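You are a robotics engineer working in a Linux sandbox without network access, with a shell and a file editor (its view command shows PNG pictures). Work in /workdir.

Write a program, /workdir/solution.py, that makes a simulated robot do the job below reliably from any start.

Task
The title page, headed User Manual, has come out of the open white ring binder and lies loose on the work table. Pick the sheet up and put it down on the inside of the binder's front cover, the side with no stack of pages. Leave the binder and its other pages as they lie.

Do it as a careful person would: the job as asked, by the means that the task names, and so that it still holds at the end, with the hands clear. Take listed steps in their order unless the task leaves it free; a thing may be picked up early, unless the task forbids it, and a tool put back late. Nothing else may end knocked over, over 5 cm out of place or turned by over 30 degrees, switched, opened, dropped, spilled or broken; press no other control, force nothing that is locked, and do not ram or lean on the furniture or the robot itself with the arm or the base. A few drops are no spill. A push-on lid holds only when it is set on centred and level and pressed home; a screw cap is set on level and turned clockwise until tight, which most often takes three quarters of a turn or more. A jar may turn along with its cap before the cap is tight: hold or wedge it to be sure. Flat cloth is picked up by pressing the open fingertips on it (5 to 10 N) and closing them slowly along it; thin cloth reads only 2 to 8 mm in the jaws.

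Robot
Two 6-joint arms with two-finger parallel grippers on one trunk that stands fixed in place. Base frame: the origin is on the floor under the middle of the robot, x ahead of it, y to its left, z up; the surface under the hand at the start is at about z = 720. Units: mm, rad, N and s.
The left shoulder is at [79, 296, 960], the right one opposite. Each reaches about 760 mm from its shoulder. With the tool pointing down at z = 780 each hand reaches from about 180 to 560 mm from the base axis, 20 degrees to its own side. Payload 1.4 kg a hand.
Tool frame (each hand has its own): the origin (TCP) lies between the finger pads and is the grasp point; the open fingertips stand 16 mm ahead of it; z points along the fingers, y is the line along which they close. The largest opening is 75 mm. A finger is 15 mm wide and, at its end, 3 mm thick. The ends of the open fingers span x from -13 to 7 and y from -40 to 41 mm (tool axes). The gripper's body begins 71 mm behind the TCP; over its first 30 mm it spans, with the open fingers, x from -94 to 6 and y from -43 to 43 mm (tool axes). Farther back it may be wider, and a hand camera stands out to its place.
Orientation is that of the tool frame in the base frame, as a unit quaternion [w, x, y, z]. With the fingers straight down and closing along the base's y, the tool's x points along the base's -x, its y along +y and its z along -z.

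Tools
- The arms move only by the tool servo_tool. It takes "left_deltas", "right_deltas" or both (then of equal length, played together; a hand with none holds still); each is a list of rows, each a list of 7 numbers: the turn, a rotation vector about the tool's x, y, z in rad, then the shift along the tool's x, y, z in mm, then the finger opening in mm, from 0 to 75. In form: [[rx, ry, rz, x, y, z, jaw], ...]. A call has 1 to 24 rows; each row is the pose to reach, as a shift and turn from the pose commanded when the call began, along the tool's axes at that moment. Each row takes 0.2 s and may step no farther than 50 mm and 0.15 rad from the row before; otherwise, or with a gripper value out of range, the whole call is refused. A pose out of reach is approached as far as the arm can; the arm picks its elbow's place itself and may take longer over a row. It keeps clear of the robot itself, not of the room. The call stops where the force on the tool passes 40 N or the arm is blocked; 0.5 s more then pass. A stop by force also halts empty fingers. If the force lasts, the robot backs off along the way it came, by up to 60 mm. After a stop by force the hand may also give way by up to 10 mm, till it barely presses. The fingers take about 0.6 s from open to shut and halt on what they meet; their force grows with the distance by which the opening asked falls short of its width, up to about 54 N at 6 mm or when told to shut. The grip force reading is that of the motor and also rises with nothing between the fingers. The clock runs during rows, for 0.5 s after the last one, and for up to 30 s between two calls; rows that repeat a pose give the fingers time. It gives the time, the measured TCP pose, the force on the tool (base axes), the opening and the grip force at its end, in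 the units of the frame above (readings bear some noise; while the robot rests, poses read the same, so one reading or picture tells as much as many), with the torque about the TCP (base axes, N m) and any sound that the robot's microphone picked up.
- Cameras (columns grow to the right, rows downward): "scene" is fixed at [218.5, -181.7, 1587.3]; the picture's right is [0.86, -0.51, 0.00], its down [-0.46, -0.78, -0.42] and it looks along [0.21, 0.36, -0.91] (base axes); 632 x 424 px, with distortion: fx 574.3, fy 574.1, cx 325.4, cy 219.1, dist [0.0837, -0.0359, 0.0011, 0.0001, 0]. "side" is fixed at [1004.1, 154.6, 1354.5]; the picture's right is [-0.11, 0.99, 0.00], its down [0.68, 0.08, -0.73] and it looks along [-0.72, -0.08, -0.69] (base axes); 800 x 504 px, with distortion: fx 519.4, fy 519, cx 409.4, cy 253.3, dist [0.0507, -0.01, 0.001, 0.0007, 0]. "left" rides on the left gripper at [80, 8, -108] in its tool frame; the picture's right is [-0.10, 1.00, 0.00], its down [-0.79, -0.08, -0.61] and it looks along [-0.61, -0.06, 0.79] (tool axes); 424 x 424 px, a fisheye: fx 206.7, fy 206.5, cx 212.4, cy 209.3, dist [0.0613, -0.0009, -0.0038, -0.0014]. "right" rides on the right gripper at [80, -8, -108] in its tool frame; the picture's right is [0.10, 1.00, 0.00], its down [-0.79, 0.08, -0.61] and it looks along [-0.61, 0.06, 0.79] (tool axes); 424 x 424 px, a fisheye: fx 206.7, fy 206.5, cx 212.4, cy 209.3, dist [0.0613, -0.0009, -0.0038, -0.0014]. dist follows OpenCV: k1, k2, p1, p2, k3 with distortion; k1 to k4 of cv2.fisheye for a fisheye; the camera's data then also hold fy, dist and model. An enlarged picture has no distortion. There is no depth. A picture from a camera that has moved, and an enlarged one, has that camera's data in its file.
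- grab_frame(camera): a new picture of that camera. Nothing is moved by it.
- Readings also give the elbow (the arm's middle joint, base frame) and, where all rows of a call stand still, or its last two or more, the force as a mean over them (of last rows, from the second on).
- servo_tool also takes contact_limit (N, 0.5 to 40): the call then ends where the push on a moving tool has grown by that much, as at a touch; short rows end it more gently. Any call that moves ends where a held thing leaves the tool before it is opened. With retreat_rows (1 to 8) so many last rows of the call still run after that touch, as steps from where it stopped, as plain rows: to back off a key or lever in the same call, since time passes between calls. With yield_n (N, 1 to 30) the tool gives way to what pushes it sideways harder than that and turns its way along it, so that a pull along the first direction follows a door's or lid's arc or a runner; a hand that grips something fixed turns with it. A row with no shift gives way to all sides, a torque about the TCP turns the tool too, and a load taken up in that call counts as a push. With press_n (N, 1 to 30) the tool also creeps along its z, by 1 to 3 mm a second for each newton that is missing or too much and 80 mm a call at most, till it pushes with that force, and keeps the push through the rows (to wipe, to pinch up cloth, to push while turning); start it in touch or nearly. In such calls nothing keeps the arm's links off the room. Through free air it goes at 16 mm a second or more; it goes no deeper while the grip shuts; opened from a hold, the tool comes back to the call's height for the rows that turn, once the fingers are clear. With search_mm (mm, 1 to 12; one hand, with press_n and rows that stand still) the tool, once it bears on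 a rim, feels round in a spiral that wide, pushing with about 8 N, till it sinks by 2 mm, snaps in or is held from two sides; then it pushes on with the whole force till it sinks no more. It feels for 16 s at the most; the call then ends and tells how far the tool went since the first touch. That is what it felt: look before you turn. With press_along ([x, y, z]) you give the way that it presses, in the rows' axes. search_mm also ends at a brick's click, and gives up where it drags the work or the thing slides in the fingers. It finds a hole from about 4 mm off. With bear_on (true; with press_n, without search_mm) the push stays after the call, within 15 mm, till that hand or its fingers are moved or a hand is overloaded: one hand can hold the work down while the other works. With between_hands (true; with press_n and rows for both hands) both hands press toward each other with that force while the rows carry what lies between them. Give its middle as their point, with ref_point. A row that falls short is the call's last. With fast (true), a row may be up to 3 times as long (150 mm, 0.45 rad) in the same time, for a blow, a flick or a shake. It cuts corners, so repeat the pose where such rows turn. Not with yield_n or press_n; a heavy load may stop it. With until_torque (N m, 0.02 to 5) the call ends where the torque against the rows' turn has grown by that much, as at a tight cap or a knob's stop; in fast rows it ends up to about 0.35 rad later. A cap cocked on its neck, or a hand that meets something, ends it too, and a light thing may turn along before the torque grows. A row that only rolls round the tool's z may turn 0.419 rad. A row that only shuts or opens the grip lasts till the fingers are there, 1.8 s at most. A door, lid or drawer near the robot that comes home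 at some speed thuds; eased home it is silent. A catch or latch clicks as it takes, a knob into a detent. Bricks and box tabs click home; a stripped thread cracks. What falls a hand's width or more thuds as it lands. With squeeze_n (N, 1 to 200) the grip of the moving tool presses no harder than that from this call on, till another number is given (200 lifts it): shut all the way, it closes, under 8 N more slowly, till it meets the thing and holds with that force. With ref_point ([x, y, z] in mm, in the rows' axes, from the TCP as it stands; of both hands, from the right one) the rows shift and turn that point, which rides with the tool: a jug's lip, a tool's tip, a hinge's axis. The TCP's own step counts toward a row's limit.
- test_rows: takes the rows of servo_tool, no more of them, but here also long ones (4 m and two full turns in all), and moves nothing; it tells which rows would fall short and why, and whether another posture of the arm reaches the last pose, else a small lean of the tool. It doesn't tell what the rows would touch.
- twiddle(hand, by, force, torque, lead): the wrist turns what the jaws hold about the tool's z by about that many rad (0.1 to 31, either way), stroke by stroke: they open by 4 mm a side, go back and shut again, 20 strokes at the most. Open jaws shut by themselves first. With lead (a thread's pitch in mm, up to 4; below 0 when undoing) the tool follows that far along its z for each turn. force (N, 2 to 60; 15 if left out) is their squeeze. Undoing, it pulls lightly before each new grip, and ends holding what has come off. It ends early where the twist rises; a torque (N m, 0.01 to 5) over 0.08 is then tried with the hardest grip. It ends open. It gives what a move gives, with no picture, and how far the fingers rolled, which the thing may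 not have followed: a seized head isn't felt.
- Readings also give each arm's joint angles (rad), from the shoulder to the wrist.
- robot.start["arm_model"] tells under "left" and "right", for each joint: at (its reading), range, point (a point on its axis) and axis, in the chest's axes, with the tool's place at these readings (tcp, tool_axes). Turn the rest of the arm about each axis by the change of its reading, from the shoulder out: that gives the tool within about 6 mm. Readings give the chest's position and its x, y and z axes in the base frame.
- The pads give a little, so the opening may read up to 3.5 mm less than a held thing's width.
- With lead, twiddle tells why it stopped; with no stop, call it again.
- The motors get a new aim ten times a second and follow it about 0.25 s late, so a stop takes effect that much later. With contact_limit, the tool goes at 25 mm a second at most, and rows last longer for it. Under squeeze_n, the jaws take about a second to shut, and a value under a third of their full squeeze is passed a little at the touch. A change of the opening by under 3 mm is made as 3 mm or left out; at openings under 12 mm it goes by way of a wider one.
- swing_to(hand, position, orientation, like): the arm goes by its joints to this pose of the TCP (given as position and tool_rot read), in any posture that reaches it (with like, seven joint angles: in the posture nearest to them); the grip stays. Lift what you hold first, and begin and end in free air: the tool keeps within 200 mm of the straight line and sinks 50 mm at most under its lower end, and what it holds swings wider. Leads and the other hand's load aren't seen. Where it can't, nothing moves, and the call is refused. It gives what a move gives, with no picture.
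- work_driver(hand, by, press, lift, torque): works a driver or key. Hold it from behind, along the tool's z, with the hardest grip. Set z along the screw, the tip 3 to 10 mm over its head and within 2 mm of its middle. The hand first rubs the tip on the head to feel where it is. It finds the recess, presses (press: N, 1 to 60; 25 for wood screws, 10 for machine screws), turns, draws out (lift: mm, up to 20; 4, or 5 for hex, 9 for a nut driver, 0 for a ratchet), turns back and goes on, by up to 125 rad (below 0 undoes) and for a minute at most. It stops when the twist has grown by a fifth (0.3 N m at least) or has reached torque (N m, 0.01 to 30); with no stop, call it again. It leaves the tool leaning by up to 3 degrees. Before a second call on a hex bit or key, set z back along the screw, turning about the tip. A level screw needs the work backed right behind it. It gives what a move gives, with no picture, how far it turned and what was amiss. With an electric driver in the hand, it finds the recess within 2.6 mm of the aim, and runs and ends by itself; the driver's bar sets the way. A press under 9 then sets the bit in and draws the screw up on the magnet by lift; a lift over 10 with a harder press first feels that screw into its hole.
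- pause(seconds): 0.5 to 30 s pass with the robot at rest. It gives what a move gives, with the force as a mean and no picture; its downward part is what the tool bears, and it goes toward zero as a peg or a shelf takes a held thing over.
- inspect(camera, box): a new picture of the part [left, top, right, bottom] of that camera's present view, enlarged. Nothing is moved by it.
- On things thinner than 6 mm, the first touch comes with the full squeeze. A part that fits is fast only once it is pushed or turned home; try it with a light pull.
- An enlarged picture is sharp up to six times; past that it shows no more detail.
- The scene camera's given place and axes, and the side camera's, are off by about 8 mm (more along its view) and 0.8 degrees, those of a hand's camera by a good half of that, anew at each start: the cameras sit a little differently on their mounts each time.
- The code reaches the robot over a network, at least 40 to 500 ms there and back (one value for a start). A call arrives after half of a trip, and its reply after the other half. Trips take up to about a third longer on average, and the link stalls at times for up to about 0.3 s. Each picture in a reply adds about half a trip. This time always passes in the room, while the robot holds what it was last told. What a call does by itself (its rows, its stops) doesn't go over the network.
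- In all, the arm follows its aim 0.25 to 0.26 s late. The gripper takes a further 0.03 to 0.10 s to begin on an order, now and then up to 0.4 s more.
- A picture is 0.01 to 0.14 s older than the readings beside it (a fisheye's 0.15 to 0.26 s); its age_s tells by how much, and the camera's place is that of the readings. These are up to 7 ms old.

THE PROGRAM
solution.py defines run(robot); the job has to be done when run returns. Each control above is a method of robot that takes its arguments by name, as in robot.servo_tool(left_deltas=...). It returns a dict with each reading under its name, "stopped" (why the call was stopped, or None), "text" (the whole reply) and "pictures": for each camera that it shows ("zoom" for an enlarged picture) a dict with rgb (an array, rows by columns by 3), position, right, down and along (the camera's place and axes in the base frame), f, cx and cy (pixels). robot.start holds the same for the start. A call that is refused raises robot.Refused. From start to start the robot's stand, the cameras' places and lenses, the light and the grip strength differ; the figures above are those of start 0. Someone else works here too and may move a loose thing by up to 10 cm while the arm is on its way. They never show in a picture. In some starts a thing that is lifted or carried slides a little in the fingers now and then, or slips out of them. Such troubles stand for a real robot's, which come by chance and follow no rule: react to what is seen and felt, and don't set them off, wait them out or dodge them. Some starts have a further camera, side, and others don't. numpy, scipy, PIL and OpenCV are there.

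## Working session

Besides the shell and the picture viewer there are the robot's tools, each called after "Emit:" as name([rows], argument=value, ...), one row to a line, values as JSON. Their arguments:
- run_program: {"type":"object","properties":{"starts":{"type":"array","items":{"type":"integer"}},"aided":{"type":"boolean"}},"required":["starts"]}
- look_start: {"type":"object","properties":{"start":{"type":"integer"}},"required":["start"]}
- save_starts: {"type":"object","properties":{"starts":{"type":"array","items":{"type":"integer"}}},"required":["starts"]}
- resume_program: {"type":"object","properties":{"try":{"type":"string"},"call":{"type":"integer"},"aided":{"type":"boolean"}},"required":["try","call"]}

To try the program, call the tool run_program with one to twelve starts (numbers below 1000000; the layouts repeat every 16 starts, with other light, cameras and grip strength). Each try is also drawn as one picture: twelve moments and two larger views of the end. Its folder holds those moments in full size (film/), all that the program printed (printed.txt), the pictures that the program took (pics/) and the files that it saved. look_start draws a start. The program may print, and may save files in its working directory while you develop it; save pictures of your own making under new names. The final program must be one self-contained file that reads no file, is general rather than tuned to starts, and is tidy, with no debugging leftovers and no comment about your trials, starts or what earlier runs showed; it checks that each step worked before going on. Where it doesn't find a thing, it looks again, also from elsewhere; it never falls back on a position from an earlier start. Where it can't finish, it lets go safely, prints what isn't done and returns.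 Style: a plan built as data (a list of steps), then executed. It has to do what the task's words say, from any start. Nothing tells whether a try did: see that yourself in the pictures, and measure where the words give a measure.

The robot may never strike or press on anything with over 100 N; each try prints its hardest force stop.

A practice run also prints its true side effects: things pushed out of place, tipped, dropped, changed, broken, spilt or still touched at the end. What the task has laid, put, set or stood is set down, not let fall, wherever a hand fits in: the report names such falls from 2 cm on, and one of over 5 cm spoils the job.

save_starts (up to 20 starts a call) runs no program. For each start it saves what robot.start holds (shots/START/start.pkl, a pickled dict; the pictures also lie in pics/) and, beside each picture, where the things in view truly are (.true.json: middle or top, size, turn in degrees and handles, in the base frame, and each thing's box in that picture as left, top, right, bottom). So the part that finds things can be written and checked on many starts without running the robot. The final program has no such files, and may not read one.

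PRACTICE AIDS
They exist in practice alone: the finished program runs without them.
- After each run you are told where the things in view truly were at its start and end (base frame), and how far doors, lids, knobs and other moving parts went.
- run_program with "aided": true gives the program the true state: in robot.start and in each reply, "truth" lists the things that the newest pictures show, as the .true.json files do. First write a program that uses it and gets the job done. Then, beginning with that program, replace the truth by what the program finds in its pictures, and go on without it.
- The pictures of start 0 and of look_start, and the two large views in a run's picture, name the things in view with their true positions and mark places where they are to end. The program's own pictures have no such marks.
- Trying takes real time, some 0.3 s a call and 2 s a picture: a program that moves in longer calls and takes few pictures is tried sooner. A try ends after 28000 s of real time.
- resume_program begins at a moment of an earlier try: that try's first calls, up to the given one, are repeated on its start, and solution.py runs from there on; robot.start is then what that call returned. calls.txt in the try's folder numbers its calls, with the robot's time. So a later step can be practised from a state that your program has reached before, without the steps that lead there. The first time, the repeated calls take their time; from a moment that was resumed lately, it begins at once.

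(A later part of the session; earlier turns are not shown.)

View /workdir/runs/028_start598008/film.png

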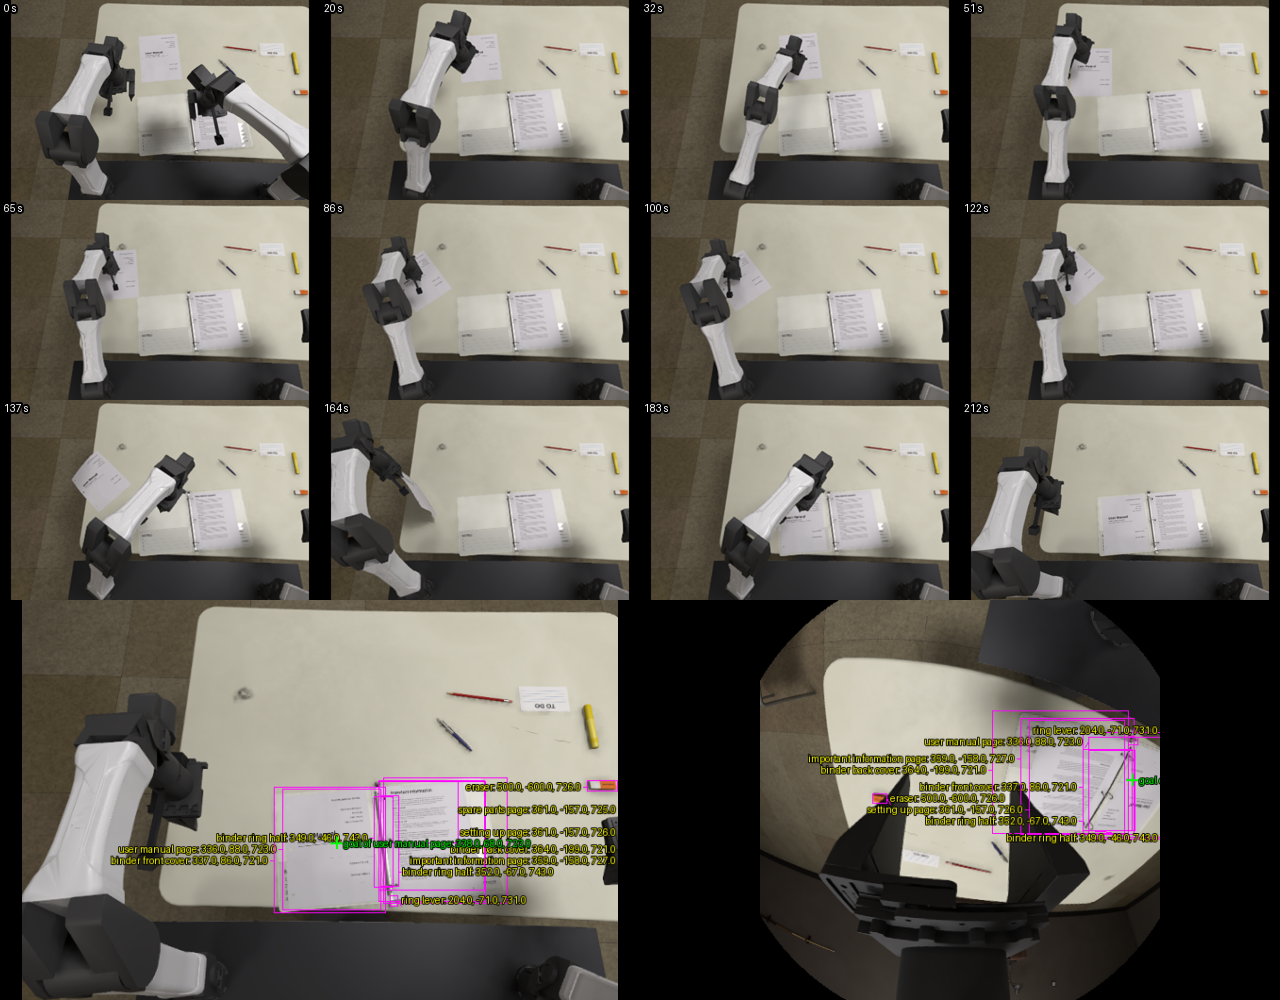

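```bash
cd /workdir && python3 - <<'E'
from PIL import Image, ImageDraw
import glob
ds=sorted(glob.glob('runs/028_*'), key=lambda s:int(s.split('start')[1]))
f=[sorted(glob.glob(d+'/film/*.png'))[-1] for d in ds]
print(Image.open(f[0]).size)
W,H=420,282
out=Image.new('RGB',(W*3,H*4))
for i,(d,p) in enumerate(zip(ds,f)):
    im=Image.open(p).convert('RGB')
    w,h=im.size
    im=im.crop((int(w*0.15),int(h*0.2),int(w*0.95),h)).resize((W,H),Image.LANCZOS)
    ImageDraw.Draw(im).text((4,4),d.split('start')[1],fill=(255,255,0))
    out.paste(im,((i%3)*W,(i//3)*H))
out.save('ends028.png')
E
for s in 598008 1500 14001; do echo == $s; wc -l runs/028_start$s/calls.txt; done
```

```text
(640, 400)
== 598008
111 runs/028_start598008/calls.txt
== 1500
101 runs/028_start1500/calls.txt
== 14001
106 runs/028_start14001/calls.txt
```

View /workdir/ends028.png

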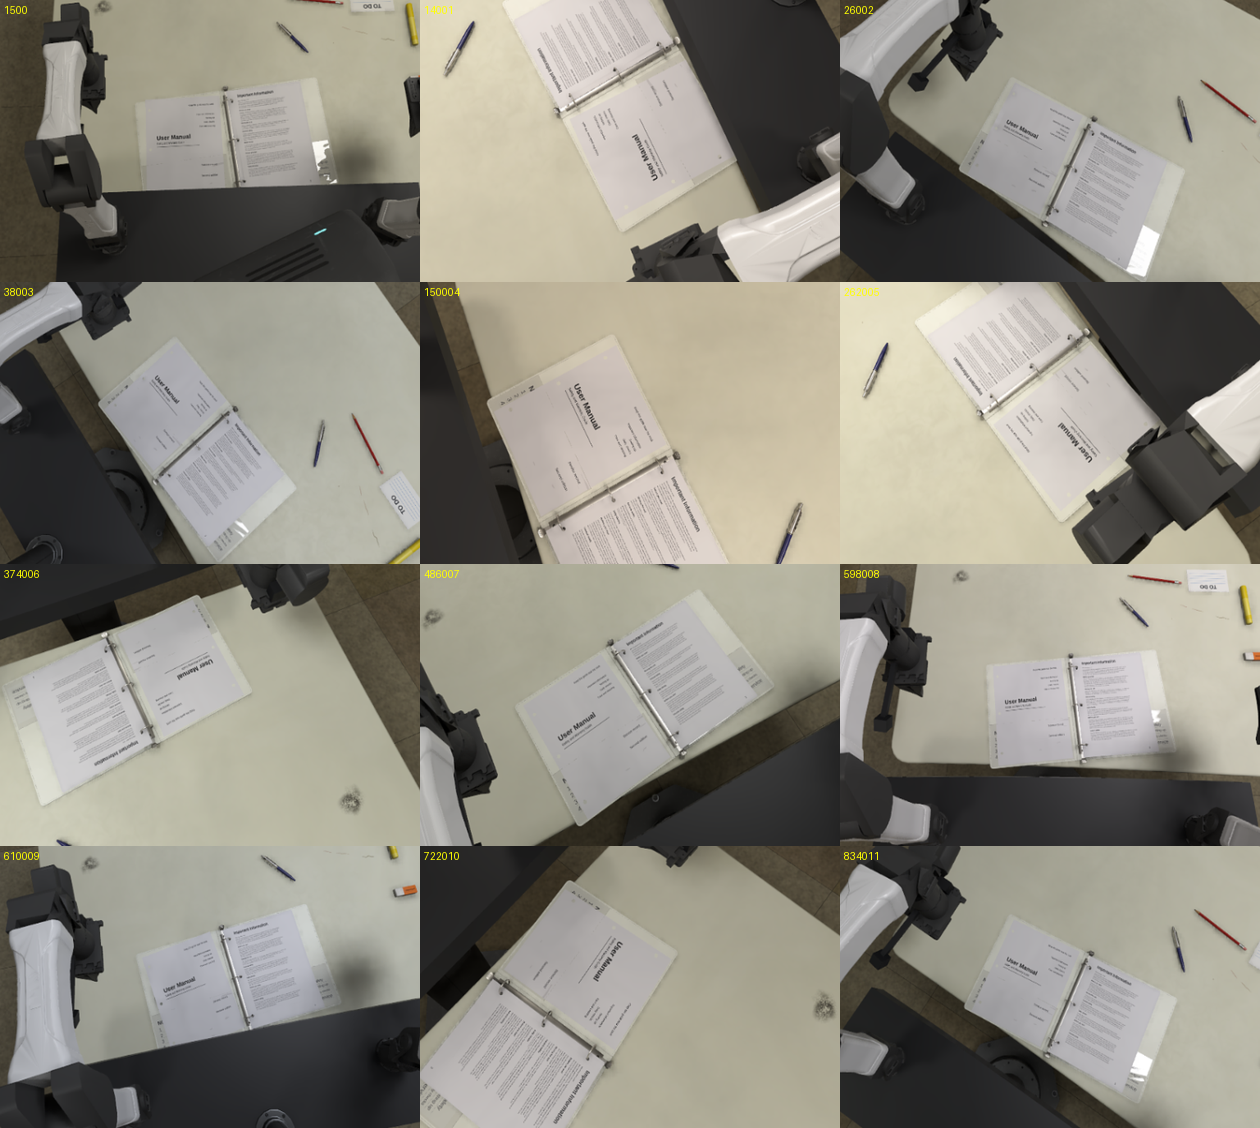

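```bash
cd /workdir && cat replay.py | head -40; for s in 598008 1500 14001; do echo == $s; timeout 170 python3 replay.py runs/028_start$s 2>&1 | cut -c1-200 | tail -25; done; cmp solution.py runs/028_start1500/solution.py && echo same; grep -n "open(\|truth\|imwrite\|save" solution.py
```

```text
"""Re-reads the pictures of an unaided run offline: python replay.py RUNDIR"""
import sys, json, glob, numpy as np
from PIL import Image
ns={}
exec(open('vision.py').read()+open('motion.py').read()+open('job.py').read(), ns)
globals().update({k:v for k,v in ns.items() if not k.startswith('__')})
d=sys.argv[1]
files=sorted(glob.glob(d+'/pics/*_left.json'))
j0=json.load(open(files[0]))
def cam(f):
    j=json.load(open(f)); j['rgb']=np.array(Image.open(f[:-5]+'.png').convert('RGB')); return j
A0=np.array([j0['right'],j0['down'],j0['along']])
T0=Rotation.from_quat([-0.001,1.0,0.003,0.001]).as_matrix()
AT=A0@T0   # camera axes in tool axes
class R: start=None
job=Job.__new__(Job); job.binder=job.sheet=job.edge=None
f3=lambda p: "None" if p is None else f"({p[0]:.0f} {p[1]:.0f} {np.degrees(p[2]):.1f})"
for f in files[1:]:
    c=cam(f); A=np.array([c['right'],c['down'],c['along']])
    T=A.T@AT; u,_,vt=np.linalg.svd(T); T=u@vt
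    pos=np.array(c['position'])-T@[80,8,-108]
    x,y,z,w=Rotation.from_matrix(T).as_quat()
    reply={'left_position':pos,'left_tool_rot':[w,x,y,z],'left_finger_gap':0,'right_position':[250,-420,980],'right_tool_rot':[0,0,1,0],'right_elbow':[100,-350,1220]}
    v=View(c,reply)
    s=job.read(v, job.binder is None)
    if pos[2]>900: job.note(s)
    msg=''
    if job.edge is not None and s.sheet is not None:
        wanted, point = job.edge_pose(), to_base(s.sheet, GRIP_POINT)
        along,out=to_local(job.edge,point)-to_local(job.edge,wanted[:2])
        msg=f"along {along:.0f} out {out:.0f} turn {np.degrees(s.sheet[2]-wanted[2]):.1f}"
        if s.binder is not None: msg+=" rel "+f3(relative(s.binder,s.sheet))
    print(f[-13:-10], pos.round(), 'B',f3(s.binder),'S',f3(s.sheet),'E',f3(s.edge),np.degrees(v.error[:2]).round(1),v.error[2].round(0),msg)
== 598008
006 [412.  85. 952.] B (345 -62 3.6) S (700 94 3.9) E None [1.1 2.4] -2.0 
010 [450. 328. 950.] B (336 -48 3.5) S (691 107 3.8) E (494 482 -3.0) [-0.9  2.7] 1.0 along 210 out -292 turn -40.2 rel (364 133 0.3)
014 [506. 166. 952.] B (348 -54 3.6) S (702 102 4.0) E (858 458 -3.0) [0.1 3.1] -4.0 along 218 out -291 turn -40.1 rel (363 133 0.4)
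017 [595. 125. 839.] B (350 -60 3.7) S (704 102 4.3) E None [0.1 3.7] -4.0 along 219 out -291 turn -39.7 rel (364 138 0.6)
031 [490. 336. 950.] B (342 -46 3.8) S (614 260 -0.6) E (694 475 -2.9) [-1.2  2.6] -1.0 along 134 out -146 turn -44.7 rel (292 287 -4.4)
034 [610. 265. 839.] B None S (619 257 -0.6) E (840 466 -3.0) [-0.9  3.5] -2.0 along 140 out -148 turn -44.7
045 [486. 345. 942.] B (339 -46 3.5) S (599 338 4.2) E (664 476 -3.2) [-1.  3.] 0.0 along 107 out -69 turn -39.6 rel (282 367 0.7)
048 [589. 335. 839.] B None S (603 337 4.1) E (778 470 -3.1) [-1.5  3.3] -2.0 along 112 out -70 turn -39.7
059 [467. 412. 942.] B (336 -44 3.5) S (566 427 35.1) E (368 493 -3.1) [-1.7  2.2] -0.0 along 13 out 3 turn -8.7 rel (258 456 31.7)
062 [563. 426. 837.] B None S (562 432 35.7) E None [-1.3  3.8] -1.0 along 9 out 7 turn -8.2
073 [488. 344. 941.] B (339 -46 3.4) S (595 362 44.0) E (686 473 -3.3) [-1.1  2.9] 0.0 along 31 out -68 turn 0.4 rel (280 392 40.6)
076 [591. 349. 836.] B None S (594 369 44.6) E (664 482 -3.1) [-1.1  3.5] -1.0 along 29 out -62 turn 1.0
088 [466. 410. 946.] B (334 -46 3.4) S (564 433 42.8) E (368 493 -3.2) [-1.8  2.5] 0.0 along -1 out 1 turn -1.0 rel (258 465 39.4)
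092 [344.  84. 950.] B (346 -64 3.6) S (576 418 43.3) E None [1.7 2.2] -1.0 along 10 out -14 turn -0.5 rel (259 467 39.7)
096 [467. 409. 951.] B (338 -44 3.7) S (566 435 43.2) E (370 492 -2.5) [-1.9  2.3] -1.0 along 1 out 2 turn -1.3 rel (259 464 39.5)
119 [346.  87. 952.] B (345 -65 3.5) S (338 87 3.4) E None [1.5 2.4] -1.0 along -141 out -333 turn -41.1 rel (3 152 -0.1)
121 [335.  88. 837.] B (344 -69 3.6) S (337 84 3.8) E None [1.4 3.1] -2.0 along -143 out -337 turn -40.7 rel (3 153 0.2)
137 [351.  66. 952.] B (347 -65 3.7) S (338 74 3.8) E None [1.6 2.2] -3.0 along -142 out -346 turn -40.7 rel (0 139 0.1)
== 1500
006 [420.  81. 949.] B (296 -15 4.2) S (651 145 4.1) E None [2.6 2.5] -8.0 
010 [449. 330. 951.] B (292 0 3.9) S (645 158 4.4) E (542 527 -2.8) [0.3 3.8] -5.0 along 189 out -291 turn -39.9 rel (363 134 0.4)
014 [497. 197. 952.] B (298 -5 3.8) S (652 153 4.1) E (796 510 -3.1) [1.7 3.8] -8.0 along 196 out -292 turn -39.9 rel (364 133 0.2)
017 [609. 166. 836.] B None S (654 157 4.2) E None [1.5 4.4] -11.0 along 197 out -287 turn -39.7
030 [476. 380. 952.] B (292 5 3.8) S (583 391 33.5) E (633 529 -3.0) [0.3 4.1] -5.0 along 67 out -80 turn -10.5 rel (316 366 29.7)
033 [575. 384. 836.] B None S (586 392 33.2) E (624 531 -3.1) [-0.1  4.5] -9.0 along 71 out -79 turn -10.8
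044 [445. 458. 943.] B (288 12 3.3) S (536 482 43.1) E (336 548 -2.5) [0.  3.3] -5.0 along 4 out -6 turn -1.4 rel (274 456 39.9)
048 [310. 136. 949.] B (294 -15 3.7) S (541 461 43.5) E None [3.2 2.5] -6.0 along 9 out -28 turn -1.1 rel (277 459 39.8)
052 [448. 452. 951.] B (291 11 3.7) S (536 483 43.3) E (338 547 -2.7) [0.1 3. ] -5.0 along 3 out -5 turn -1.0 rel (275 455 39.6)
082 [308. 133. 950.] B (293 -19 3.9) S (313 136 3.4) E None [2.5 2.7] -7.0 along -133 out -339 turn -40.9 rel (30 153 -0.5)
084 [362. 129. 843.] B (297 -17 3.3) S (316 139 3.6) E None [2.4 3. ] -8.0 along -131 out -336 turn -40.7 rel (28 155 0.3)
103 [302. 115. 944.] B (292 -22 3.9) S (290 122 -0.8) E None [2.9 2.3] -8.0 along -147 out -354 turn -45.1 rel (8 144 -4.7)
105 [347. 124. 841.] B (294 -19 4.2) S (291 126 -0.3) E None [2.4 3.2] -10.0 along -147 out -351 turn -44.6 rel (8 144 -4.6)
123 [302. 113. 945.] B (293 -21 4.0) S (286 121 -0.9) E None [3.1 2.1] -8.0 along -151 out -356 turn -45.2 rel (2 142 -4.9)
== 14001
006 [410.  88. 952.] B (301 -13 5.8) S (651 155 5.6) E None [0.6 0.1] 5.0 
010 [451. 330. 952.] B (305 -9 5.6) S (654 158 5.8) E (560 522 -1.1) [-0.7  0.1] 5.0 along 182 out -289 turn -40.0 rel (364 132 0.3)
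014 [498. 196. 953.] B (305 -13 5.5) S (654 154 5.8) E (802 515 -1.3) [0.1 0.2] 5.0 along 183 out -291 turn -39.9 rel (364 133 0.3)
016 [606. 169. 840.] B None S (656 156 6.1) E None [0.3 0.8] 5.0 along 184 out -290 turn -39.5
030 [479. 378. 953.] B (304 -9 5.3) S (582 389 42.7) E (655 522 -1.5) [-0.3  0.4] 7.0 along 42 out -83 turn -2.8 rel (313 370 37.4)
033 [578. 380. 839.] B None S (584 391 42.7) E (636 525 -1.8) [-0.1  0.9] 6.0 along 45 out -81 turn -2.7
047 [452. 448. 943.] B (306 -5 5.4) S (543 476 44.5) E (348 532 -2.3) [-0.4 -0.1] 6.0 along -2 out 1 turn -0.1 rel (281 457 39.2)
051 [313. 127. 951.] B (301 -13 5.3) S (538 472 44.7) E None [0.6 0.2] 5.0 along -7 out -3 turn -0.0 rel (281 461 39.4)
055 [454. 444. 954.] B (308 -9 5.4) S (545 472 44.6) E (354 526 -0.9) [-1.2 -0.7] 4.0 along -1 out -1 turn -1.5 rel (281 457 39.2)
086 [312. 124. 952.] B (299 -16 5.3) S (315 140 5.8) E None [-0.1  0.6] 4.0 along -157 out -314 turn -40.3 rel (30 155 0.5)
089 [365. 145. 843.] B (305 -17 5.0) S (320 141 6.0) E None [-0.1  0.2] 4.0 along -152 out -313 turn -40.1 rel (29 156 1.0)
109 [304. 118. 949.] B (299 -19 6.1) S (287 127 3.4) E None [0.3 0.1] 4.0 along -180 out -328 turn -42.7 rel (4 146 -2.7)
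112 [338. 123. 845.] B (300 -20 6.4) S (287 125 4.2) E None [0.2 0.7] 4.0 along -181 out -329 turn -41.9 rel (3 146 -2.2)
128 [303. 115. 946.] B (299 -19 6.1) S (283 124 2.6) E None [0.2 0. ] 3.0 along -182 out -331 turn -43.4 rel (-1 143 -3.4)
same
```

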